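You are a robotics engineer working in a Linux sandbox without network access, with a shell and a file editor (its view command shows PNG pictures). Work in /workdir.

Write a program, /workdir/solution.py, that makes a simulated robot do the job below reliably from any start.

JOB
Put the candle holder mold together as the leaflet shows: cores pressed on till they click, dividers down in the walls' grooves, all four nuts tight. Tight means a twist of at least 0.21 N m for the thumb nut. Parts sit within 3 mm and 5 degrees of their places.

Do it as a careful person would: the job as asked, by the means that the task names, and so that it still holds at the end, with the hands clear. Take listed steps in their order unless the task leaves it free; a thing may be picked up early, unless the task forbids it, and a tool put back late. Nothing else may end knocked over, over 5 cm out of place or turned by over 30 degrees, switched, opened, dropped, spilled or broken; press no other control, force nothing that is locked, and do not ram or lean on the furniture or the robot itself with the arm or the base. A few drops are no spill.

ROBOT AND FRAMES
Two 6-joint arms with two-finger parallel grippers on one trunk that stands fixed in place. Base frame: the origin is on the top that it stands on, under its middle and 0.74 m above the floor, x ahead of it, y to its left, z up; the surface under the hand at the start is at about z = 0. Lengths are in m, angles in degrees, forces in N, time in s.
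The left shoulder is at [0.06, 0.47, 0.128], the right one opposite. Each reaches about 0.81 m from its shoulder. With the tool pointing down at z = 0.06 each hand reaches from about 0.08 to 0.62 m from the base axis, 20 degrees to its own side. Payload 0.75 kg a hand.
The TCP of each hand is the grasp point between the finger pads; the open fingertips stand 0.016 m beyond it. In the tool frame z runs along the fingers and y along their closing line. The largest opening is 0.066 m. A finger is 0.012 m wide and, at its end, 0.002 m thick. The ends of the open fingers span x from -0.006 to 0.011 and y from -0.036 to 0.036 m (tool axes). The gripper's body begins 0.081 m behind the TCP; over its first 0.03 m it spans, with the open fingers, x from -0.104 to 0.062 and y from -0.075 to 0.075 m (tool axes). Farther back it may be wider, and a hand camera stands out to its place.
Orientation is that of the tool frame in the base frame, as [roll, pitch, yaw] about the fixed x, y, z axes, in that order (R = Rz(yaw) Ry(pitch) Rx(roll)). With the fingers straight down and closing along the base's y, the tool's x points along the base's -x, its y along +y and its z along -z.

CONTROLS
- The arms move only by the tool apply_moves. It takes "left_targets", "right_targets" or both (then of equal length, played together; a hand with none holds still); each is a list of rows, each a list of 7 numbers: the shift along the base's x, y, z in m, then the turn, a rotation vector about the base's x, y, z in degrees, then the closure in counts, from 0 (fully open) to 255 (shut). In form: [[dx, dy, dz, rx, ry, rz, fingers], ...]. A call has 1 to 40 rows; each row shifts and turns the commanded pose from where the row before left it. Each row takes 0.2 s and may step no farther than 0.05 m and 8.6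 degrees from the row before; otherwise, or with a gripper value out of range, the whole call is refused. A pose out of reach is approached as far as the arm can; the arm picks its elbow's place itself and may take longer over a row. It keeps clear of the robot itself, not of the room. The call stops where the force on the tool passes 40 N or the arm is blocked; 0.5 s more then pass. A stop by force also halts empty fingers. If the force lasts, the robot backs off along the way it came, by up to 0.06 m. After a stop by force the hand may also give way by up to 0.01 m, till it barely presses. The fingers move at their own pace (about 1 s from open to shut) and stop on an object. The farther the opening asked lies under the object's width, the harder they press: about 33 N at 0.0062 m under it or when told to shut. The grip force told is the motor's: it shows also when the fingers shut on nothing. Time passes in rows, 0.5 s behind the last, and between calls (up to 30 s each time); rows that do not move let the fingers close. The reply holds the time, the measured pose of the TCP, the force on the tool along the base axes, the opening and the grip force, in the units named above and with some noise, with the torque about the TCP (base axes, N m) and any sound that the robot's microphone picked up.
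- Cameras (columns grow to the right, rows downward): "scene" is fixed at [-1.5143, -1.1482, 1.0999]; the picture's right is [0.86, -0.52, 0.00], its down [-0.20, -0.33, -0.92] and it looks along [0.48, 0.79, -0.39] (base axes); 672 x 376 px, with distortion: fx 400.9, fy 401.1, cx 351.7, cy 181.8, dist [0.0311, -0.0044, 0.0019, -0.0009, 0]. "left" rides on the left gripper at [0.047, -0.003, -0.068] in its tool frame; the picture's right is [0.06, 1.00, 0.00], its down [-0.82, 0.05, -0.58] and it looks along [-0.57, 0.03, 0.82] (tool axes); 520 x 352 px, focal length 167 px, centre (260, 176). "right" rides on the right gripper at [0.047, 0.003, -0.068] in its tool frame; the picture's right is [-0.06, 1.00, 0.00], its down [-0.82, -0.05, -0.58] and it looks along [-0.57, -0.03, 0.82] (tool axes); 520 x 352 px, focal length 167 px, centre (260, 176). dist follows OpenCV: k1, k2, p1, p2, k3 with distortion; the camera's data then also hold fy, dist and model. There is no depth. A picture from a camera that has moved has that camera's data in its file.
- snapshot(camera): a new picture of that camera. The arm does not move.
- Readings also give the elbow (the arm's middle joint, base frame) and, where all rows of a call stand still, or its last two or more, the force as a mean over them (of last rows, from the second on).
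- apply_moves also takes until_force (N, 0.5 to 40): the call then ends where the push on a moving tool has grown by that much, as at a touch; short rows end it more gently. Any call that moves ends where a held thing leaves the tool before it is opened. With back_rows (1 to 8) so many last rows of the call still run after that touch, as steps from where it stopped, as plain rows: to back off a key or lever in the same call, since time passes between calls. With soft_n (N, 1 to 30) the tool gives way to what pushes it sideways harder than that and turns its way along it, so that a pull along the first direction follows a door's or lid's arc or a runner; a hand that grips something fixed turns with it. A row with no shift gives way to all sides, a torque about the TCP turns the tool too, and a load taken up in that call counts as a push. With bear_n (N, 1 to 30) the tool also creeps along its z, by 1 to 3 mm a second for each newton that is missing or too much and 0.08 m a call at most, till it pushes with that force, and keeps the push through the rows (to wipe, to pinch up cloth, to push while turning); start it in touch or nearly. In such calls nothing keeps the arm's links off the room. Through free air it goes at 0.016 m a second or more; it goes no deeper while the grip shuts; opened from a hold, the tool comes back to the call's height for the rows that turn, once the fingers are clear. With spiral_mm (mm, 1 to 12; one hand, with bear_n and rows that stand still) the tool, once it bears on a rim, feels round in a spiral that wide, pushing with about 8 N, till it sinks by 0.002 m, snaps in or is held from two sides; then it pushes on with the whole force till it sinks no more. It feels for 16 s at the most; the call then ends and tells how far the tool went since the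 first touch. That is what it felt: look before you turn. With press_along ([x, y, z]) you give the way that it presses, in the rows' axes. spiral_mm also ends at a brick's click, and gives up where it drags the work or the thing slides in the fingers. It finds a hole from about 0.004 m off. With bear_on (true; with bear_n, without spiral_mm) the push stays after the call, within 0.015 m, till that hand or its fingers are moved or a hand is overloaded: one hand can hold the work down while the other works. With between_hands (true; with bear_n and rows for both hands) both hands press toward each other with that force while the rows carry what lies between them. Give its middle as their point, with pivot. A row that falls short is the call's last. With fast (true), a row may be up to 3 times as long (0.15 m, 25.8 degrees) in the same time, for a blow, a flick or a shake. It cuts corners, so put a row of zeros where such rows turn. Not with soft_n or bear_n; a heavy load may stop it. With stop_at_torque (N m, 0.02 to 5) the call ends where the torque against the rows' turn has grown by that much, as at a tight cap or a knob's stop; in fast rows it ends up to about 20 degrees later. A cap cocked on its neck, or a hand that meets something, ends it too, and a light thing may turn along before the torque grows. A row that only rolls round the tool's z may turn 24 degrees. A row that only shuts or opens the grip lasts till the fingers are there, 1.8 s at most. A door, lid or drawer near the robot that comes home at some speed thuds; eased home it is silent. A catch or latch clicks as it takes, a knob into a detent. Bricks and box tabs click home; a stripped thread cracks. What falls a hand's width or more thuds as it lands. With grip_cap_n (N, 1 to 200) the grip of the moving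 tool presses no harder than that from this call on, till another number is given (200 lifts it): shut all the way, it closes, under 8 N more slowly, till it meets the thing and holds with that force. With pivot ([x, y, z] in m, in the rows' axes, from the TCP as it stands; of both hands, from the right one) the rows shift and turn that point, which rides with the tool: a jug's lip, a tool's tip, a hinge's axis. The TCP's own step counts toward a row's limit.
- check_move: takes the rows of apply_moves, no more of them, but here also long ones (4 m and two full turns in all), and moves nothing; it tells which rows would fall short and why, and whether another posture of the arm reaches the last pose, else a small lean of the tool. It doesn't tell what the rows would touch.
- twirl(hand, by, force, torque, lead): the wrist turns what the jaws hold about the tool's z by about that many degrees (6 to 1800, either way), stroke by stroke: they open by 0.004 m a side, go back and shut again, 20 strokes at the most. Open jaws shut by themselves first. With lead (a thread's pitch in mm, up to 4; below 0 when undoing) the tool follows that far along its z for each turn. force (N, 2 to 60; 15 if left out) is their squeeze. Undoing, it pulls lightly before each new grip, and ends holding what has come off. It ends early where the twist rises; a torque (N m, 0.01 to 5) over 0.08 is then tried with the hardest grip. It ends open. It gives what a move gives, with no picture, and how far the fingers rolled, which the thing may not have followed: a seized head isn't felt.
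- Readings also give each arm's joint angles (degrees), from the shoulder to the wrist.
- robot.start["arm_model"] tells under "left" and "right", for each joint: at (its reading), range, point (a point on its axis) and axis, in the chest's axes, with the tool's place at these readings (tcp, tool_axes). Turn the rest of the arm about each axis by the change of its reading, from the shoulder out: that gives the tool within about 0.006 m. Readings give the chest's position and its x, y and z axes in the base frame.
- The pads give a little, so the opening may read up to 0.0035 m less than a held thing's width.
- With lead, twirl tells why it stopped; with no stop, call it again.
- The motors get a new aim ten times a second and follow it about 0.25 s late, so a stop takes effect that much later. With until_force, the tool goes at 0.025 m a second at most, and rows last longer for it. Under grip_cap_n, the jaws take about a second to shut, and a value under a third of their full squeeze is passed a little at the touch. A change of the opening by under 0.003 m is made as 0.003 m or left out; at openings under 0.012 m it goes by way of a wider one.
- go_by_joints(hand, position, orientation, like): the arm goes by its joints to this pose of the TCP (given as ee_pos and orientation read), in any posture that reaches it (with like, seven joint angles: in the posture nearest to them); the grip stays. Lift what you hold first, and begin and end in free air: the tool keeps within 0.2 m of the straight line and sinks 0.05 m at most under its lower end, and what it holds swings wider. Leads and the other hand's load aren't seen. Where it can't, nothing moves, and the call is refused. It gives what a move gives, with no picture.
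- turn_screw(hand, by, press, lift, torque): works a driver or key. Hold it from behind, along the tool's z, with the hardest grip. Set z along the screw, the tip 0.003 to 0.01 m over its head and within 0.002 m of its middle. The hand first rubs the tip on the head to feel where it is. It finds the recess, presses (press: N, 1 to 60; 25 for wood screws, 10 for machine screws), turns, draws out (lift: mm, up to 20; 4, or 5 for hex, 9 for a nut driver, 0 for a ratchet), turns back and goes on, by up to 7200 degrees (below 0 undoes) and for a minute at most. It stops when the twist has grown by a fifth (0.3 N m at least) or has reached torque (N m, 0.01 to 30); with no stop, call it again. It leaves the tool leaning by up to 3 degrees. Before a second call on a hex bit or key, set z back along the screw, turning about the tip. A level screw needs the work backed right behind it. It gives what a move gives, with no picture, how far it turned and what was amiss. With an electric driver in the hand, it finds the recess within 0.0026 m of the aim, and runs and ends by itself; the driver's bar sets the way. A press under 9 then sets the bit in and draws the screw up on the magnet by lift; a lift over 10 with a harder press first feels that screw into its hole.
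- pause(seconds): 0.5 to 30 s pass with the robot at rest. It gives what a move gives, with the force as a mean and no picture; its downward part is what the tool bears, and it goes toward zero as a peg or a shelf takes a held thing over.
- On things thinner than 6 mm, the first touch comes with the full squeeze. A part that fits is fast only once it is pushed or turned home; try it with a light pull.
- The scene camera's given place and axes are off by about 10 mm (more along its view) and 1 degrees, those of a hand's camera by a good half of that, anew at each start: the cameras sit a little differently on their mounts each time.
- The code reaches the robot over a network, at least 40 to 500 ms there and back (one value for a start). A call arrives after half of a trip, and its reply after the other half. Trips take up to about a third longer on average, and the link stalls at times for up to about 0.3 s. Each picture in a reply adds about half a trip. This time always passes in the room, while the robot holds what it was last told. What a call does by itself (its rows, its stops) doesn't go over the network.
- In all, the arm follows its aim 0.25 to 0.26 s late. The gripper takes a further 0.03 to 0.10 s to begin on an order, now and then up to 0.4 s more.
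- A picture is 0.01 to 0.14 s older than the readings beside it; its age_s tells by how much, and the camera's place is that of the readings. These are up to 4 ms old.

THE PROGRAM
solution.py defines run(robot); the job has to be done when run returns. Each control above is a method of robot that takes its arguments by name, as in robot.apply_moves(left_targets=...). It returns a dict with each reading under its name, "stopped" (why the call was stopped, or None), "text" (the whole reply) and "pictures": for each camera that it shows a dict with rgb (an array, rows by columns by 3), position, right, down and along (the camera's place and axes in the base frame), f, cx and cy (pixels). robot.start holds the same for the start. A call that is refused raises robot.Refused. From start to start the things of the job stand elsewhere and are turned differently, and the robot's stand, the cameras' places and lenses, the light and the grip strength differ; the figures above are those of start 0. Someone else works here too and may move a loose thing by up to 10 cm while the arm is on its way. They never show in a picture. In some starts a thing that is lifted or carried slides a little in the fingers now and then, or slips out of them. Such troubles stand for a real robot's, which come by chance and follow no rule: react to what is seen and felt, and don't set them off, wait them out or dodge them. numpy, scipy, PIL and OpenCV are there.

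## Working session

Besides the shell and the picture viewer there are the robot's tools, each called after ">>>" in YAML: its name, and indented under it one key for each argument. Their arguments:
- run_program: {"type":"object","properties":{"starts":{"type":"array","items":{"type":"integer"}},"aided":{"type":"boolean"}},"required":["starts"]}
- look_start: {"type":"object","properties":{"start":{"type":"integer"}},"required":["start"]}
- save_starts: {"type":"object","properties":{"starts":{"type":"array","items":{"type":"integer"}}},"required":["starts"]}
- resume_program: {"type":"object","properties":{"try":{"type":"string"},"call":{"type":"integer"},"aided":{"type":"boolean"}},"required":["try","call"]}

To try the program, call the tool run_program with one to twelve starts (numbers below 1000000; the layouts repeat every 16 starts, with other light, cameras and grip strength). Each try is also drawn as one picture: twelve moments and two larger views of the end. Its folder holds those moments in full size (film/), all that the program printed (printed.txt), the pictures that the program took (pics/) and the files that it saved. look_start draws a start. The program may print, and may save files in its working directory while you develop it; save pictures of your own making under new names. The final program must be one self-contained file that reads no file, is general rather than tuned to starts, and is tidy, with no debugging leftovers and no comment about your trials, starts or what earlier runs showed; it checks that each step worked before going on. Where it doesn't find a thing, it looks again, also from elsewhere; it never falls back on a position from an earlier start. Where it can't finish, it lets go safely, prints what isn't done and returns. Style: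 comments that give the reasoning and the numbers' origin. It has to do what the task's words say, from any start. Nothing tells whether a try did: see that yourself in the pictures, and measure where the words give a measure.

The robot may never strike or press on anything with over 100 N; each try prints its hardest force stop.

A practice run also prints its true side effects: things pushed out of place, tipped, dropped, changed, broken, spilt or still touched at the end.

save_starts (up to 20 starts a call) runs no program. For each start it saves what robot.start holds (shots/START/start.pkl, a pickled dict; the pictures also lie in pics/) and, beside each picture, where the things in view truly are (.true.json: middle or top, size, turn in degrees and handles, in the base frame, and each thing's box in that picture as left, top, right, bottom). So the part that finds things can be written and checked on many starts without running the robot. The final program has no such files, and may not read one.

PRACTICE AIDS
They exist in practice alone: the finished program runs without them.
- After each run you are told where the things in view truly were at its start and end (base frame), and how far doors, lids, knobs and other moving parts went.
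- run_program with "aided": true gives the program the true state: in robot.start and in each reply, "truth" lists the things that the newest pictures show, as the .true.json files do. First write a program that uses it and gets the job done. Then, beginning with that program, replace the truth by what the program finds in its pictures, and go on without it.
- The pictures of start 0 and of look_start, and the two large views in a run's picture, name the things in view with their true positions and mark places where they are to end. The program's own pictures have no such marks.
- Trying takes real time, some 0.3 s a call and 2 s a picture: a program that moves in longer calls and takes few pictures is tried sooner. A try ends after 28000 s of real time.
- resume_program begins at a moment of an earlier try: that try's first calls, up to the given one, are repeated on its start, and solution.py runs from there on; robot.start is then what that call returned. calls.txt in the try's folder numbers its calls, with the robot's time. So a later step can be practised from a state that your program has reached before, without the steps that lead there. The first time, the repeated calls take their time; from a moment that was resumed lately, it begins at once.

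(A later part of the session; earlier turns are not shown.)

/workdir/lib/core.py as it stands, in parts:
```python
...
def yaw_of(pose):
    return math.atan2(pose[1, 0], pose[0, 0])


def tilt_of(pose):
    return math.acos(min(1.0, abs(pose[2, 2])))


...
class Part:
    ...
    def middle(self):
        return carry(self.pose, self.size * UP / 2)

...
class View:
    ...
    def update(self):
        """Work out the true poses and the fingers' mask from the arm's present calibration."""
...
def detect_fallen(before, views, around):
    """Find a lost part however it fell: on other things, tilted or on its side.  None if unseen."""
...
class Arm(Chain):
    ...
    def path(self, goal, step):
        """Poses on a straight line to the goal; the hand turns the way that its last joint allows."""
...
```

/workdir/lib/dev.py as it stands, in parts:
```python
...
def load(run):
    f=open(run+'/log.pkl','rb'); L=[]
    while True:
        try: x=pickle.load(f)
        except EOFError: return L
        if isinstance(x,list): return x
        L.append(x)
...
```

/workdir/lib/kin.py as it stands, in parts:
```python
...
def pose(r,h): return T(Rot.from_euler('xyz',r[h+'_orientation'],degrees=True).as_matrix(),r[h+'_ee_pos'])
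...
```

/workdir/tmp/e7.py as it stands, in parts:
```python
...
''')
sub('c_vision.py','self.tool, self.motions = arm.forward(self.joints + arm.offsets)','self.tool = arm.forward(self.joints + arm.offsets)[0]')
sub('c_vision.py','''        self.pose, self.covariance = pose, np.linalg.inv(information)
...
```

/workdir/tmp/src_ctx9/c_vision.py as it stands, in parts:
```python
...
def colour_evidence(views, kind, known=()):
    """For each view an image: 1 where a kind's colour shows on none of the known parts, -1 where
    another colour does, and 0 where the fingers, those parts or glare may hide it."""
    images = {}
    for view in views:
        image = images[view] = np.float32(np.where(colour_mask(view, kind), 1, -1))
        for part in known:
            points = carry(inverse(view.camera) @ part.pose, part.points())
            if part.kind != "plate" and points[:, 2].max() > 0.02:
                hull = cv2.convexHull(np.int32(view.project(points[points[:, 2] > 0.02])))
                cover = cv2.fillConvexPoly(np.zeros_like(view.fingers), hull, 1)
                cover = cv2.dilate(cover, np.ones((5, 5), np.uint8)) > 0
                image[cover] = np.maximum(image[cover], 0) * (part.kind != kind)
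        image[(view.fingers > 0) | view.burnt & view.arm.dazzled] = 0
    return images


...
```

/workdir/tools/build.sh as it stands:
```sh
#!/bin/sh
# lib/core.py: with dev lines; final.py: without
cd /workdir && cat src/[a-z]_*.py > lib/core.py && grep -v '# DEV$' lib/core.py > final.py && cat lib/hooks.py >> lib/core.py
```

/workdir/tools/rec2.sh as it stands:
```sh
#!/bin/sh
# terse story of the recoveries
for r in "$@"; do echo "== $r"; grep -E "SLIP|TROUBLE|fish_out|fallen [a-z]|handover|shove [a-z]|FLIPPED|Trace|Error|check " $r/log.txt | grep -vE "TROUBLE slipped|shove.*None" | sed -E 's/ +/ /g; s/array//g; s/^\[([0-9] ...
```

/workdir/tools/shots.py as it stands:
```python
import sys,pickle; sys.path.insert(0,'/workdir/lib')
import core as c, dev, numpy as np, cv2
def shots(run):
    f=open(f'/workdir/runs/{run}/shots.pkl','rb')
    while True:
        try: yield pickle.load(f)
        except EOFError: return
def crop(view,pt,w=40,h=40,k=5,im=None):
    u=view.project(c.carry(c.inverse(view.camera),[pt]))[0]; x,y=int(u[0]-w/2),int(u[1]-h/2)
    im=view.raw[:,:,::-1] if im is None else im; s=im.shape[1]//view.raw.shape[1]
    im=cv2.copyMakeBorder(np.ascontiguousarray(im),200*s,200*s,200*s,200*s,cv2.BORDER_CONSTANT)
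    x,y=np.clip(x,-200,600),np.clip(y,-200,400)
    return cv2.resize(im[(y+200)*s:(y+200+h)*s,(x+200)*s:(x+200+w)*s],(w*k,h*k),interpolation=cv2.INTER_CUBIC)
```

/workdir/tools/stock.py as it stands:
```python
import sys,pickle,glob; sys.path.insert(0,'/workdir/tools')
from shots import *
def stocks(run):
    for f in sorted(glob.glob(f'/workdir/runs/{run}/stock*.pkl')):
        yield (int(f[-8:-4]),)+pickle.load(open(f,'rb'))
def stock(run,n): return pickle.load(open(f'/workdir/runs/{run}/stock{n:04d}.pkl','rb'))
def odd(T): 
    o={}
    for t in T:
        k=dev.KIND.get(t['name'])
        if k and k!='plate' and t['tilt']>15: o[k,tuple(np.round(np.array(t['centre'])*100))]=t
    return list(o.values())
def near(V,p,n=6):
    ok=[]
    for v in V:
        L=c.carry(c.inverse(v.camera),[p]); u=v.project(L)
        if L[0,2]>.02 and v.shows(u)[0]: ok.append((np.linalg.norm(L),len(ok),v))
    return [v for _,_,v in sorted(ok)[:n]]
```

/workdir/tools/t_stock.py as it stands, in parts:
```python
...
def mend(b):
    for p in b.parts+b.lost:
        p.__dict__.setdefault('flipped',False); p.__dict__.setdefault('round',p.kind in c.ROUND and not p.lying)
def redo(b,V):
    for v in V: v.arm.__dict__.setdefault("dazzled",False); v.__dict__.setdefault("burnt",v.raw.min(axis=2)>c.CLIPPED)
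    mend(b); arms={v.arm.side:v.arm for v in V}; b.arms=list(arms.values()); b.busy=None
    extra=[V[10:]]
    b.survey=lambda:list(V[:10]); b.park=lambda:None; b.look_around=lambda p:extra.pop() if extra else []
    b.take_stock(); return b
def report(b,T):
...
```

View /workdir/tmp/ends034.png

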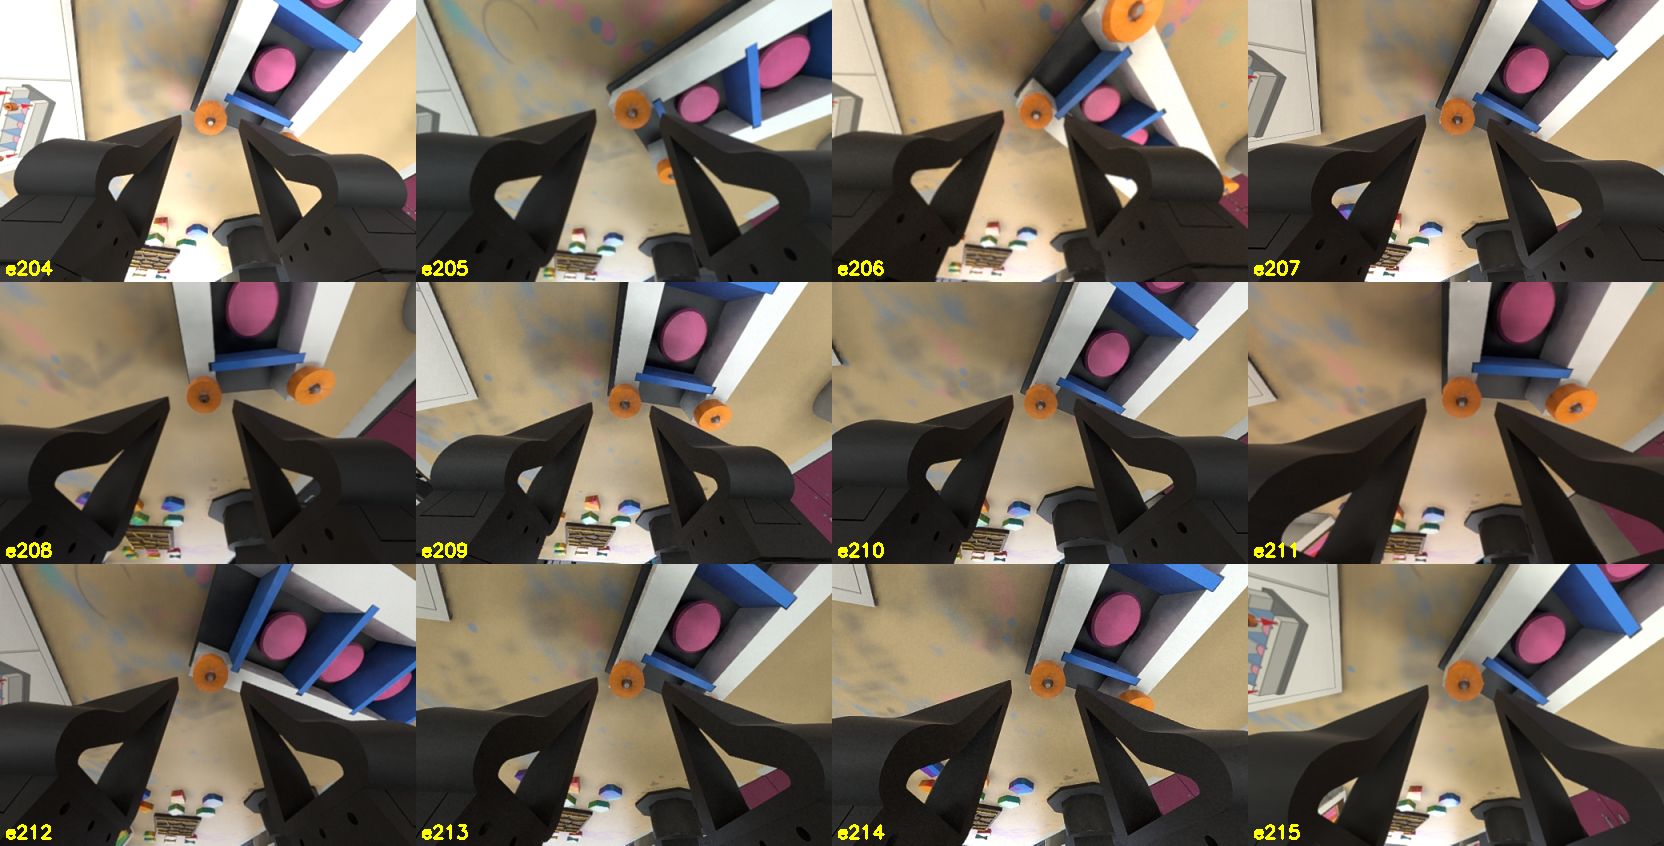

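```bash
cd /workdir; cat tools/t_unseen.py; cat tools/t_stock.py
```

```text
import sys; sys.path.insert(0,'/workdir/tools')
from t_stock import *
ims=[]
for a in sys.argv[1:]:
    run,n=a.split(':'); b,V,T=stock(run,int(n)); c.VERBOSE=True; L=[]
    c.log=lambda *a:L.append(a) if a[0].strip()=='fallen?' else None
    redo(b,V); print(run,len(V),report(b,T))
    for l in sorted(L,key=lambda l:-l[-2]*l[-1]**2)[:4]: print(*l)
    t=[t for t in odd(T) if t['tilt']<170][0]
    row=[crop(v,t['centre'],110,110,2) for v in near(V,np.array(t['centre']),5)]
    ims.append(np.hstack(row+[0*row[0]]*(5-len(row))))
cv2.imwrite('/workdir/tmp/m.png',np.vstack(ims))
"""offline take_stock on saved stock pickles: t_stock.py RUN[:N]..."""
import sys,time; sys.path.insert(0,'/workdir/tools')
from stock import *
c.log=lambda *a:None; c.log_truth=lambda b:None
def mend(b):
    for p in b.parts+b.lost:
        p.__dict__.setdefault('flipped',False); p.__dict__.setdefault('round',p.kind in c.ROUND and not p.lying)
def redo(b,V):
    for v in V: v.arm.__dict__.setdefault("dazzled",False); v.__dict__.setdefault("burnt",v.raw.min(axis=2)>c.CLIPPED)
    mend(b); arms={v.arm.side:v.arm for v in V}; b.arms=list(arms.values()); b.busy=None
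    extra=[V[10:]]
    b.survey=lambda:list(V[:10]); b.park=lambda:None; b.look_around=lambda p:extra.pop() if extra else []
    b.take_stock(); return b
def report(b,T):
    out=[]; seen={}
    for t in T:
        k=dev.KIND.get(t['name'])
        if k and k!='plate': seen[k,tuple(np.round(np.array(t['centre'])*100))]=t
    for (k,_),t in seen.items():
        P=[p for p in b.parts if p.kind==k]; d=min([np.linalg.norm(p.middle()-t['centre']) for p in P]+[9])
        if d>.013: out.append(f"UNSEEN {k} {t['centre']} tilt {t['tilt']}")
    for p in b.loose:
        TT=[t for (k,_),t in seen.items() if k==p.kind]; t=min(TT,key=lambda t:np.linalg.norm(p.middle()-t['centre'])) if TT else None
        if t and (p.floor is None or 15<t['tilt']<165): out.append(f"{p.kind} lying {p.lying} floor {p.floor} tilt {c.tilt_of(p.pose)/c.DEG:.0f}/{t['tilt']} err {((p.middle()-t['centre'])*1e3).round()}")
    return out
if __name__=='__main__':
    for a in sys.argv[1:]:
        run,_,only=a.partition(':')
        for n,b,V,T in stocks(run):
            if only and str(n) not in only.split(','): continue
            t=time.time()
            try: s=report(redo(b,V),T)
            except c.Trouble as e: s=str(e)
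            print(run,n,len(V),s,f'{time.time()-t:.0f}s',flush=True)
```

```bash
cd /workdir; cat lib/slip.py; cat lib/hooks.py; ls runs/033_start105 | grep stock; ls runs/033_start100 | grep stock
```

```text
"""practice only: let go of parts at random rows of their carry, to test the recovery"""
import core, pickle, copy
from core import *
from drops import seed, frozen
def job_with(chance,rows=(5,45),limit=2,wrench=False,until=None,skip=()):
    def job(R):
        rng=seed(R); J=Job(R); count={}; travel=Bench.travel
        def slipping(b,arm,goal,load=None):
            if load is None or load.lying or J.setbacks or count.get(load.kind,0)>=(limit+(load.kind=='nut')) or rng.random()>chance.get(load.kind,0): return travel(b,arm,goal,load)
            count[load.kind]=count.get(load.kind,0)+1; drive=arm.drive
            def cut(rests,**kw):
                del arm.drive
                k=int(rng.integers(rows[0],max(rows[0]+1,min(rows[1],len(rests)-2)))); drive(rests[:k]); J.hold.follow()
                log('SLIP',load.kind,k,'of',len(rests),(load.pose[:3,3]*1e3).round())
                arm.set_opening(load.size[1]+.008); arm.drive([arm.rest]*3); arm.set_opening(0); raise Trouble('slipped')
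            if b.busy is not arm: return travel(b,arm,goal,load)
            arm.drive=cut
            travel(b,arm,goal,load)
        Bench.travel=slipping
        if not wrench: Wrench.tighten=lambda w: setattr(w.nut,'tight',True)
        stock=Bench.take_stock; look=Arm.look; V=[]; T={}
        def spy(a):
            v=look(a); V.append(frozen(v)); T.update({(t['name'],tuple(t['centre'])):t for t in R.truth}); return v
        def take_stock(b):
            V.clear(); T.clear(); Arm.look=spy; n=R.n
            arms=b.arms; b.arms=[]; busy,b.busy=b.busy,None; before=copy.deepcopy(b); b.arms=arms; b.busy=busy
            try: stock(b)
            finally:
                Arm.look=look; pickle.dump((before,list(V),list(T.values())),open(f'stock{n:04d}.pkl','wb'))
                import dev
                for t in T.values():
                    k=dev.KIND.get(t['name'])
                    if k and k!='plate' and (t['tilt']>4 or not any(p.kind==k and p.floor is not None and np.linalg.norm(p.middle()-t['centre'])<.016 for p in b.parts)): log('TRUE',k,t['centre'],'tilt',t['tilt'],'yaw',t['yaw'])
        Bench.take_stock=take_stock
        if until: J.to_do=lambda:[k for k in list(SEATS)[:until] if J.free_seats(k)]
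        if skip: J.to_do=lambda:[k for k in SEATS if k not in skip and J.free_seats(k)]
        J.run()
    return job

def flips(R):
    """turn a core and a nut upside down, and lay one of each on its side, for the program to find"""
    def spoil(J,kind,turns):
        b=J.bench; parts=[p for p in b.loose if p.kind==kind]; best=None
        for p in parts:
            p.flipped=True; src=stances(all_grips(b.arms,p),p,p.pose,COMING,b.obstacles(p,clutter=True)); p.flipped=False
            t=Transfer(p,src,dict.fromkeys(shared_grips(b.arms,p),(0.,0.)),p.pose)
            if best is None or t.cost<best.cost: best=t
        if best.cost==math.inf: return
        p=best.part; p.put(p.pose@upright(0,0,0,best.spin)); h=J.hold=Hold(b,best.arm,p,best.grip)
        if not h.pick_up(COMING): return
        p.flipped=True
        for _ in range(turns): h=J.hold=h.hand_over()
        h.put_aside(); log('SLIP',kind,'turned',turns,(h.part.pose[:3,3]*1e3).round()); J.hold=None
        raise Trouble('slipped')
    todo={'core':[1,2],'nut':[1,2]}; bring=Job.bring
    def spoiled(J,kind):
        if todo.get(kind) and len(J.free_seats(kind))<=len(todo[kind]): return spoil(J,kind,todo[kind].pop())
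        return bring(J,kind)
    Job.bring=spoiled
    job_with({},skip=('divider',))(R)

def overexpose(side,gain):
    """practice only: spoil one camera"""
    init=View.__init__
    def spoilt(v,arm,picture,opening):
        if arm.side==side: picture=dict(picture,rgb=np.uint8(np.clip(picture['rgb']*gain,0,255)))
        init(v,arm,picture,opening)
    View.__init__=spoilt
def number():
    import os; return int(os.getcwd().split('start')[-1])

def into_mold(R):
    """let go of a divider and of nuts over the mold"""
    rng=seed(R); enter=Hold.enter; done={}
    when={'divider':[int(rng.integers(1,4))],'nut':[0,1,2]}
    def dropping(h,seat):
        b,a,p=h.bench,h.arm,h.part; k=len(b.fitted(p.kind))
        if k in when.get(p.kind,[]):
            when[p.kind].remove(k)
            for _ in range(200):
                pose=b.plate.pose@upright(rng.uniform(-.1,.1),rng.uniform(-.03,.03),TRAVEL_HEIGHT,rng.uniform(0,6.3))@frame(turn([rng.normal()*8*DEG,0,0]))
                if a.reaches(h.goal(raised(pose,.01))) and b.obstacles(p).gaps(carry(h.goal(pose),HAND_BODY)).min()>.02: break
            b.travel(a,h.goal(pose),p); h.follow(); log('SLIP',p.kind,k,(inverse(b.plate.pose)@p.pose)[:3,3]*1e3,'plate',round(yaw_of(b.plate.pose)/DEG))
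            a.set_opening(p.size[1]+.008); a.drive([a.rest]*3); a.set_opening(0); raise Trouble('slipped')
        return enter(h,seat)
    Hold.enter=dropping
    job_with({})(R)


# ---- dev hooks
np.set_printoptions(precision=1,suppress=True,linewidth=200)
DEVR=[None]; SHOTS=[]
def log(*a):
    if DEVR[0]: DEVR[0].say(*a)
    else: print(*a)
def log_fit(tag,part,guess,fit):
    d=step_between(guess,fit.pose); sd=np.sqrt(np.diag(fit.covariance))
    log('   ',tag,part.kind,d[:3]*1e3,d[3:]/DEG,f'{fit.matched}/{fit.expected}','sd',sd[:3]*1e3,'' if fit.good() else 'BAD')
def state(a,tag,goal=None):
    log('  ',tag,a.side,'tcp',a.tool[:3,3]*1e3,'' if goal is None else f'err {a.error(goal)*1e3}','F',a.force,'op',round(a.opening*1e3,1),'t',a.reply['time_s'])
def keep(bench,view,tag,part=None):
    import dev,pickle
    R=DEVR[0]
    if R is None: return
    cv2.imwrite(f'v{R.n:04d}_{tag}.jpg',dev.draw(view,bench.parts,2,reach=2),[1,85])
    v=copy.copy(view); v.arm=copy.copy(view.arm); v.arm.robot=None; v.arm.reply=None; v.arm.pairs=[]
    with open('shots.pkl','ab') as f: pickle.dump((R.n,tag,v,bench.parts,part,R.truth),f)
    if part is not None and R.truth:
        T=[t for t in R.truth if dev.KIND.get(t['name'])==part.kind]; P=[t for t in R.truth if dev.KIND.get(t['name'])=='plate']
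        if T and P:
            mid=carry(part.pose,(0,0,part.size[2]/2)); t=min(T,key=lambda t:np.linalg.norm(t['centre']-mid))
            pm=carry(bench.plate.pose,(0,0,.0375))
            log('       est-truth (rel plate)',((mid-pm)-(np.array(t['centre'])-P[0]['centre']))*1e3,'tilt',t['tilt'],'plate',P[0]['centre'],P[0]['yaw'])
def dev_run(robot,job=None):
    import dev,traceback
    DEVR[0]=R=dev.Logged(robot)
    try: (job or run)(R)
    except Exception: R.say(traceback.format_exc()); print('CRASH')
def log_truth(bench):
    import dev
    R=DEVR[0]
    if not R or not R.truth: return
    for t in R.truth:
        k=dev.KIND.get(t['name'])
        if k and k!='plate' and not any(p.kind==k and np.linalg.norm(carry(p.pose,(0,0,p.size[2]/2))-t['centre'])<.016 for p in bench.parts): log('UNSEEN',k,t['centre'],'tilt',t['tilt'],'yaw',t['yaw'])
stock0270.pkl
stock0311.pkl
stock0424.pkl
stock0471.pkl
stock0571.pkl
stock0637.pkl
stock0689.pkl
stock0722.pkl
stock0755.pkl
stock0788.pkl
stock0821.pkl
stock0854.pkl
stock0201.pkl
stock0323.pkl
stock0490.pkl
stock0550.pkl
stock0601.pkl
stock0640.pkl
stock0730.pkl
stock0783.pkl
stock0974.pkl
stock1036.pkl
```

```bash
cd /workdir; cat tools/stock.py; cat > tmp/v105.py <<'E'
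import sys; sys.path.insert(0,'/workdir/tools')
from t_stock import *
b,V,T=stock('033_start105',689); c.VERBOSE=True; L=[]
c.log=lambda *a:L.append(a) if a[0].strip()=='fallen?' else None
redo(b,V); print(len(V),report(b,T), [(p.kind,p.middle().round(3)) for p in b.lost])
for l in sorted(L,key=lambda l:-l[-2]*l[-1]**2)[:8]: print(*l)
print(len(L)); 
for l in L[::5]: print(*l)
P=np.array([0.309,-0.001,0.042])
row=[crop(v,P,110,110,2) for v in near(V,P,12)]
cv2.imwrite('/workdir/tmp/m.png',np.vstack([np.hstack(row[:6]),np.hstack(row[6:12])]))
E
python3 tmp/v105.py 2>&1 | cut -c1-200 | head -40
```

```text
import sys,pickle,glob; sys.path.insert(0,'/workdir/tools')
from shots import *
def stocks(run):
    for f in sorted(glob.glob(f'/workdir/runs/{run}/stock*.pkl')):
        yield (int(f[-8:-4]),)+pickle.load(open(f,'rb'))
def stock(run,n): return pickle.load(open(f'/workdir/runs/{run}/stock{n:04d}.pkl','rb'))
def odd(T): 
    o={}
    for t in T:
        k=dev.KIND.get(t['name'])
        if k and k!='plate' and t['tilt']>15: o[k,tuple(np.round(np.array(t['centre'])*100))]=t
    return list(o.values())
def near(V,p,n=6):
    ok=[]
    for v in V:
        L=c.carry(c.inverse(v.camera),[p]); u=v.project(L)
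        if L[0,2]>.02 and v.shows(u)[0]: ok.append((np.linalg.norm(L),len(ok),v))
    return [v for _,_,v in sorted(ok)[:n]]
13 ['UNSEEN nut [0.309, -0.001, 0.042] tilt 0'] [('nut', array([0.34, 0.01, 0.1 ]))]
   fallen? nut False [292.  26.  73.] 0 -> [293.08  24.68  65.59] 9 78 0.23
   fallen? nut False [292.    29.5   73.94] 30 -> [292.33  25.02  66.04] 7 78 0.23
   fallen? nut False [294.96  26.    73.66] 25 -> [301.2   20.43  65.48] 38 75 0.22
   fallen? nut False [326.    35.5   85.94] 30 -> [325.27  34.07  79.16] 28 94 0.19
   fallen? nut True [300.    25.    79.88] 30 -> [301.86  21.68  63.25] 30 68 0.22
   fallen? nut False [292.    22.5   73.94] 30 -> [291.62  16.29  67.09] 29 71 0.21
   fallen? nut False [289.04  26.    73.66] 25 -> [289.58  24.34  66.12] 10 71 0.21
   fallen? nut False [301.04  66.     1.66] 25 -> [295.01  64.61  -4.57] 24 3 1.0
41
   fallen? nut False [304.  66.   1.] 0 -> [304.  66.  -6.] 0 0 0.0
   fallen? nut False [326.  32.  85.] 0 -> [325.01  24.82  76.73] 21 89 0.18
   fallen? nut False [292.  26.  73.] 0 -> [293.08  24.68  65.59] 9 78 0.23
   fallen? nut False [298.  32.  85.] 0 -> [303.49  32.22  77.01] 20 37 0.11
   fallen? nut False [294. -24.  73.] 0 -> [290.98 -25.63  63.52] 2 70 0.18
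   fallen? nut True [292. -24.  66.] 0 -> [287.97 -29.98  58.69] 2 45 0.15
   fallen? nut True [300.    39.    79.88] 30 -> [298.97  37.43  62.3 ] 38 54 0.17
   fallen? nut True [350.73 127.04  43.88] 30 -> [355.64 114.23  36.19] 11 11 0.08
   fallen? nut False [339.3   13.2  105.19] 13 -> [347.51  17.29  98.91] 22 54 0.11
Traceback (most recent call last):
  File "/workdir/tmp/v105.py", line 11, in <module>
    cv2.imwrite('/workdir/tmp/m.png',np.vstack([np.hstack(row[:6]),np.hstack(row[6:12])]))
                                     ~~~~~~~~~^^^^^^^^^^^^^^^^^^^^^^^^^^^^^^^^^^^^^^^^^^^
ValueError: all the input array dimensions except for the concatenation axis must match exactly, but along dimension 1, the array at index 0 has size 1320 and the array at index 1 has size 880
```

```bash
cd /workdir; cat > tmp/v105.py <<'E'
import sys; sys.path.insert(0,'/workdir/tools')
from t_stock import *
b,V,T=stock('033_start105',689)
for v in V: v.update() if 0 else 0
P=np.array([0.309,-0.001,0.042])
row=[crop(v,P,110,110,2) for v in near(V,P,12)]
row+=[0*row[0]]*(12-len(row))
cv2.imwrite('/workdir/tmp/m.png',np.vstack([np.hstack(row[:6]),np.hstack(row[6:12])]))
for v in near(V,P,12): print(v.arm.side,(v.camera[:3,3]*1e3).round())
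print(b.plate.pose[:3,3],c.yaw_of(b.plate.pose)/c.DEG,[(p.kind,(p.middle()*1e3).round()) for p in b.plate.riders])
E
python3 tmp/v105.py 2>&1 | cut -c1-900 | head -40
```

```text
left [283. 107. 198.]
left [383.  13. 229.]
left [394. 143. 282.]
right [ 237. -149.  318.]
left [372. 188. 297.]
right [ 353. -198.  303.]
left [129. 219. 311.]
right [ 113. -224.  320.]
left [369. 392. 296.]
right [ 350. -396.  301.]
[ 0.32 -0.    0.  ] 96.19320806790577 [('core', array([329., -73.,  27.])), ('core', array([321.,  -4.,  27.])), ('core', array([314.,  65.,  27.])), ('wall', array([279.,  -9.,  38.])), ('wall', array([364.,   1.,  38.])), ('divider', array([ 333., -107.,   38.])), ('divider', array([325., -38.,  38.])), ('divider', array([310.,  99.,  38.])), ('divider', array([318.,  30.,  38.])), ('nut', array([ 293., -132.,   73.])), ('nut', array([ 377., -123.,   73.])), ('nut', array([266., 115.,  73.]))]
```

View /workdir/tmp/m.png

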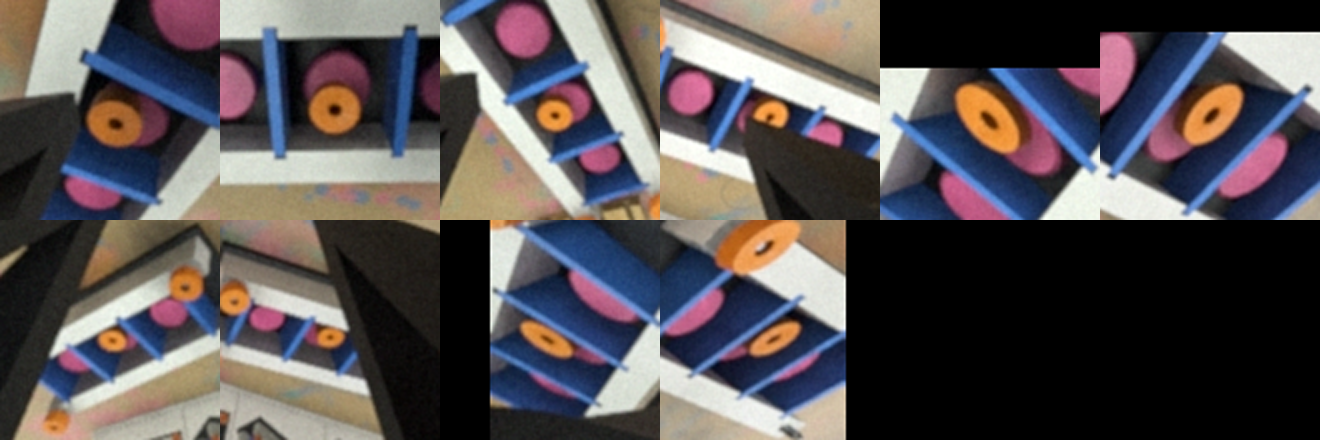

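```bash
cd /workdir; ls runs/*/stock*.pkl | cut -d/ -f2 | cut -d_ -f1 | sort | uniq -c; W=900 sh tools/rec2.sh runs/033_start100 | head -20; cat tools/shots.py | head -30; wc -l tmp/st1.txt; tail -3 tmp/st1.txt | cut -c1-200
```

```text
     74 021
     49 027
     57 028
     39 030
     81 031
    100 032
     72 033
== runs/033_start100
 +w| +d|
196 SLIP divider|237 F:None| +d|317 T: the divider does not go into its place|359 F:L 184,77,43,26,28| HO| +d|480 T: the divider does not go into its place| +d|
545 SLIP nut|586 F:U 313,1,2,51,-5| divider fish_out 0.009|634 F:L 321,77,45,3,-11| shove0.5|677 F:L 533,36,14,8,-8| +d| +n|
725 SLIP nut|766 F:U 152,34,1,43,2|768 F:L 533,36,15,14,-8| divider fish_out 0.009|820 F:None|822 F:L 533,35,14,2,-8| +d| HO| +n| FLIPPED nut| HO| HO| +n|
968 SLIP nut|1010 F:U 239,63,41,1,4|1021 F:None| nut fish_out 0.004|1073 F:L 164,85,49,2,46| HO| +n|
import sys,pickle; sys.path.insert(0,'/workdir/lib')
import core as c, dev, numpy as np, cv2
def shots(run):
    f=open(f'/workdir/runs/{run}/shots.pkl','rb')
    while True:
        try: yield pickle.load(f)
        except EOFError: return
def crop(view,pt,w=40,h=40,k=5,im=None):
    u=view.project(c.carry(c.inverse(view.camera),[pt]))[0]; x,y=int(u[0]-w/2),int(u[1]-h/2)
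    im=view.raw[:,:,::-1] if im is None else im; s=im.shape[1]//view.raw.shape[1]
    im=cv2.copyMakeBorder(np.ascontiguousarray(im),200*s,200*s,200*s,200*s,cv2.BORDER_CONSTANT)
    x,y=np.clip(x,-200,600),np.clip(y,-200,400)
    return cv2.resize(im[(y+200)*s:(y+200+h)*s,(x+200)*s:(x+200+w)*s],(w*k,h*k),interpolation=cv2.INTER_CUBIC)
103 tmp/st1.txt
028_start83 449 15 [] 23s
028_start83 523 14 ['divider lying True floor None tilt 20/111 err [3. 2. 1.]'] 23s
028_start83 564 14 ['divider lying True floor None tilt 1/90 err [4. 2. 1.]'] 27s
```

```bash
cd /workdir; mkdir -p tmp/cases; cat > tools/mkcases.py <<'E'
"""cache the state before detect_fallen for each distinct fallen part: mkcases.py k n"""
import sys,os,glob; sys.path.insert(0,'/workdir/tools')
from t_stock import *
k,n=int(sys.argv[1]),int(sys.argv[2])
runs=sorted({f.split('/')[-2] for f in glob.glob('/workdir/runs/*/stock*.pkl') if f.split('/')[-2][:3]>='027'})[k::n]
class Stop(Exception): pass
for run in runs:
    seen=set()
    for num,b,V,T in stocks(run):
        if len(V)<=10: continue
        mend(b)
        key=frozenset((dev.KIND.get(t['name']),tuple(np.round(np.array(t['centre'])*50))) for t in T if dev.KIND.get(t['name']) not in (None,'plate')
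                      and not any(p.kind==dev.KIND.get(t['name']) and p.floor is not None and np.linalg.norm(p.middle()-t['centre'])<.012 for p in b.loose)
                      and not any(p.kind==dev.KIND.get(t['name']) and np.linalg.norm(p.middle()-t['centre'])<.012 for p in b.plate.riders))
        if key in seen: continue
        seen.add(key)
        def catch(part,views,around):
            pickle.dump((run,num,b,part,V,T),open(f'/workdir/tmp/cases/{run}_{num}.pkl','wb')); raise Stop
        c.detect_fallen=catch
        try: redo(b,V)
        except (Stop,c.Trouble): pass
E
export OMP_NUM_THREADS=1 OPENBLAS_NUM_THREADS=1; (python3 tools/mkcases.py 0 2 > tmp/mk0.txt 2>&1 & python3 tools/mkcases.py 1 2 > tmp/mk1.txt 2>&1 & sleep 560; ls tmp/cases | wc -l; cat tmp/mk?.txt | tail -5; df -h /workdir | tail -1)
```

```text
2
    found = detect_fallen(part, views, self.parts)
  File "/workdir/tools/mkcases.py", line 18, in catch
    pickle.dump((run,num,b,part,V,T),open(f'/workdir/tmp/cases/{run}_{num}.pkl','wb')); raise Stop
    ~~~~~~~~~~~^^^^^^^^^^^^^^^^^^^^^^^^^^^^^^^^^^^^^^^^^^^^^^^^^^^^^^^^^^^^^^^^^^^^^^^
AttributeError: Can't get local object 'redo.<locals>.<lambda>'
/dev/vda        252G   26G   56G  32% /
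```

```bash
cd /workdir; rm tmp/cases/*; sed -i "s|pickle.dump((run,num,b,part,V,T)|[b.__dict__.pop(x) for x in ('survey','park','look_around')]; pickle.dump((run,num,b,part,V,T)|" tools/mkcases.py; export OMP_NUM_THREADS=1 OPENBLAS_NUM_THREADS=1; python3 tools/mkcases.py 0 2 > tmp/mk0.txt 2>&1 & python3 tools/mkcases.py 1 2 > tmp/mk1.txt 2>&1 & sleep 45; ls tmp/cases | wc -l; cat tmp/mk?.txt | tail -5
cat > tools/t_cases.py <<'E'
"""detect_fallen on cached cases: t_cases.py k n [pattern]"""
import sys,os,glob; sys.path.insert(0,'/workdir/tools')
from t_stock import *
k,n=int(sys.argv[1]),int(sys.argv[2]); pat=sys.argv[3] if len(sys.argv)>3 else '*'
for f in sorted(glob.glob(f'/workdir/tmp/cases/{pat}.pkl'))[k::n]:
    run,num,b,part,V,T=pickle.load(open(f,'rb')); t0=time.time()
    TT=[t for t in T if dev.KIND.get(t['name'])==part.kind and not any(p.kind==part.kind and np.linalg.norm(p.middle()-t['centre'])<.012 for p in b.parts)]
    p=c.detect_fallen(part,V,b.parts)
    if p is None: s='MISS '+str(TT[0]['centre'])+' tilt '+str(TT[0]['tilt']) if TT else 'none'
    elif not TT: s=f'GHOST? {(p.middle()*1e3).round()}'
    else:
        t=min(TT,key=lambda t:np.linalg.norm(p.middle()-t['centre'])); e=np.linalg.norm(p.middle()-t['centre'])*1e3
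        s=('ok' if e<9 else 'WRONG')+f" {e:.0f}mm {'L' if p.lying else 'U'} {c.tilt_of(p.pose)/c.DEG:.0f}/{t['tilt']} at {(p.middle()*1e3).round()} true {t['centre']}"
    print(f'{run}_{num}',part.kind,s,f'{time.time()-t0:.0f}s',flush=True)
E
```

```text
6
```

```bash
cd /workdir; sleep 570; ls tmp/cases | wc -l; pgrep -f mkcases | wc -l
```

```text
101
2
```

```bash
cd /workdir; for i in $(seq 57); do pgrep -f mkcases.py >/dev/null || break; sleep 10; done; ls tmp/cases | wc -l; ls tmp/cases | tail -1; pgrep -fa mkcases
```

```text
165
033_start107_521.pkl
```

```bash
cd /workdir; export OMP_NUM_THREADS=1 OPENBLAS_NUM_THREADS=1; python3 tools/t_cases.py 0 2 > tmp/ca0.txt 2>&1 & python3 tools/t_cases.py 1 2 > tmp/ca1.txt 2>&1 & sleep 5
python3 - <<'E'
import sys; sys.path.insert(0,'/workdir/tmp'); from ed import *
sub('c_vision.py','''    """For each view an image: 1 where a kind's colour shows on none of the known parts, -1 where
    another colour does, and 0 where the fingers, those parts or glare may hide it."""''','''    """For each view an image: 1 where a kind's colour shows, -1 where another colour does, and 0 where
    the fingers, glare or known parts of that kind may hide it.

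    Other known parts may lie in front of it or behind it, so they speak only weakly against it."""''')
sub('c_vision.py','image[cover] = np.maximum(image[cover], 0) * (part.kind != kind)','image[cover] = np.maximum(image[cover], -0.15) * (part.kind != kind)')
E
wait; sort tmp/ca0.txt tmp/ca1.txt > tmp/cA.txt; awk '{print $2,$3}' tmp/cA.txt | sort | uniq -c
```

```text
Still running in the background as job /tmp/bash_jobs.1000/6064be7aa213 (pid 14341).
```

```bash
cd /workdir; wc -l tmp/ca?.txt; tail -2 tmp/ca0.txt | cut -c1-200; uptime
```

```text
   80 tmp/ca0.txt
   82 tmp/ca1.txt
  162 total
033_start106_336 divider ok 3mm L 17/90 at [290. 237.  14.] true [0.292, 0.235, 0.013] 16s
033_start106_62 core ok 3mm U 15/15 at [320.  75.  31.] true [0.32, 0.072, 0.031] 10s
 07:40:40 up 17:15,  0 users,  load average: 1.89, 2.02, 1.89
```

```bash
cd /workdir; cat /tmp/bash_jobs.1000/6064be7aa213/stdout; grep -v " ok " tmp/cA.txt | grep -v " none " | cut -c1-130; sh tools/build.sh; export OMP_NUM_THREADS=1 OPENBLAS_NUM_THREADS=1; (nohup python3 tools/t_cases.py 0 2 > tmp/cb0.txt 2>&1 &) ; (nohup python3 tools/t_cases.py 1 2 > tmp/cb1.txt 2>&1 &)
```

```text
      8 core ok
      2 divider GHOST?
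      2 divider MISS
      2 divider WRONG
     75 divider ok
      5 nut GHOST?
      3 nut MISS
      3 nut WRONG
     58 nut ok
      1 wall WRONG
      6 wall ok
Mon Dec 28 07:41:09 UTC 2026
027_start68_282 divider WRONG 9mm U 82/90 at [ 374. -196.   20.] true [0.365, -0.197, 0.021] 23s
027_start68_351 divider WRONG 9mm L 4/90 at [ 374. -196.   22.] true [0.365, -0.197, 0.021] 29s
028_start80_153 wall WRONG 331mm L 41/0 at [-22. 250.   9.] true [0.304, 0.31, 0.02] 17s
028_start83_449 divider GHOST? [ 244. -212.   13.] 16s
031_start94_511 divider GHOST? [141. 102.  36.] 19s
032_start94_831 nut WRONG 79mm U 44/170 at [322. -22.   0.] true [0.331, 0.044, 0.042] 11s
032_start96_362 nut GHOST? [219. -20.  42.] 11s
032_start97_199 divider MISS [0.294, -0.144, 0.066] tilt 23 16s
032_start99_470 nut GHOST? [260. -67.  48.] 11s
033_start100_201 divider MISS [0.187, 0.072, 0.046] tilt 68 16s
033_start100_550 nut WRONG 86mm U 51/90 at [314.   1.   2.] true [0.315, 0.076, 0.045] 10s
033_start100_730 nut WRONG 70mm U 43/90 at [153.  34.   2.] true [0.159, 0.084, 0.05] 11s
033_start101_486 nut GHOST? [335.  -1.  42.] 10s
033_start102_427 nut MISS [0.355, -0.065, 0.048] tilt 84 10s
033_start102_492 nut MISS [0.355, -0.065, 0.048] tilt 84 12s
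033_start102_550 nut GHOST? [316. -14.  32.] 12s
033_start105_571 nut GHOST? [325. -18.  42.] 10s
033_start105_637 nut MISS [0.309, -0.001, 0.042] tilt 0 10s
```

```bash
cd /workdir; cat > tools/v_case.py <<'E'
import sys; sys.path.insert(0,'/workdir/tools')
from t_stock import *
ims=[]
for a in sys.argv[1:]:
    name,p=a.split(':'); P=np.array(eval(p))/1e3
    run,num,b,part,V,T=pickle.load(open(f'/workdir/tmp/cases/{name}.pkl','rb'))
    row=[crop(v,P,100,100,2) for v in near(V,P,6)]
    row=np.hstack(row+[0*row[0]]*(6-len(row))); cv2.putText(row,name,(3,15),0,.55,(0,255,255),2); ims.append(row)
cv2.imwrite('/workdir/tmp/m.png',np.vstack(ims))
E
python3 tools/v_case.py 032_start96_362:219,-20,42 033_start101_486:335,-1,42 033_start102_427:355,-65,48 033_start100_550:315,76,45 032_start97_199:294,-144,66 033_start100_201:187,72,46
```

```text
(no output)
```

View /workdir/tmp/m.png

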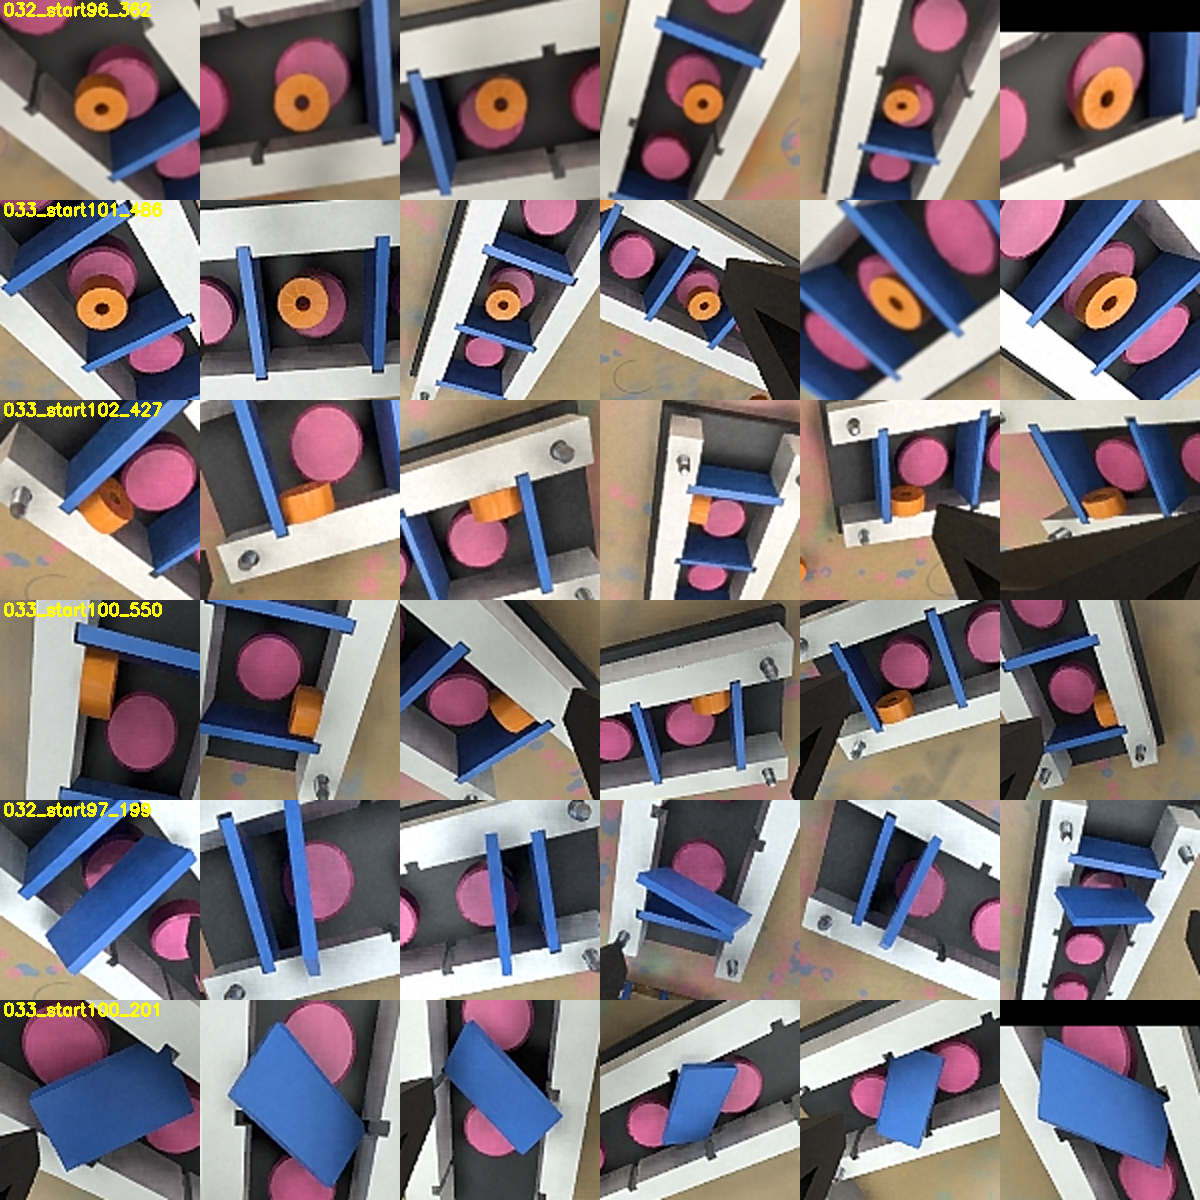

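```bash
cd /workdir; for i in $(seq 57); do pgrep -f t_cases.py >/dev/null || break; sleep 10; done; wc -l tmp/cb?.txt
```

```text
  34 tmp/cb0.txt
  36 tmp/cb1.txt
  70 total
```

```bash
cd /workdir; for i in $(seq 57); do pgrep -f t_cases.py >/dev/null || break; sleep 10; done; wc -l tmp/cb?.txt; sort tmp/cb0.txt tmp/cb1.txt > tmp/cB.txt; awk '{print $2,$3}' tmp/cB.txt | sort | uniq -c;  grep -v " ok " tmp/cB.txt | grep -v " none " | cut -c1-130
```

```text
   69 tmp/cb0.txt
   71 tmp/cb1.txt
  140 total
      7 core ok
      2 divider GHOST?
      2 divider WRONG
     70 divider ok
      4 nut GHOST?
     48 nut ok
      1 wall WRONG
      6 wall ok
027_start68_351 divider WRONG 9mm L 4/90 at [ 374. -196.   22.] true [0.365, -0.197, 0.021] 18s
028_start80_153 wall WRONG 331mm L 41/0 at [-22. 250.   9.] true [0.304, 0.31, 0.02] 18s
028_start83_449 divider GHOST? [ 244. -212.   14.] 18s
031_start94_252 divider WRONG 10mm U 59/90 at [326.  27.  47.] true [0.32, 0.035, 0.048] 26s
031_start94_511 divider GHOST? [141. 102.  37.] 20s
032_start96_362 nut GHOST? [219. -20.  42.] 14s
032_start99_470 nut GHOST? [260. -67.  48.] 13s
033_start101_486 nut GHOST? [335.  -1.  42.] 11s
033_start102_550 nut GHOST? [316. -14.  32.] 11s
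```

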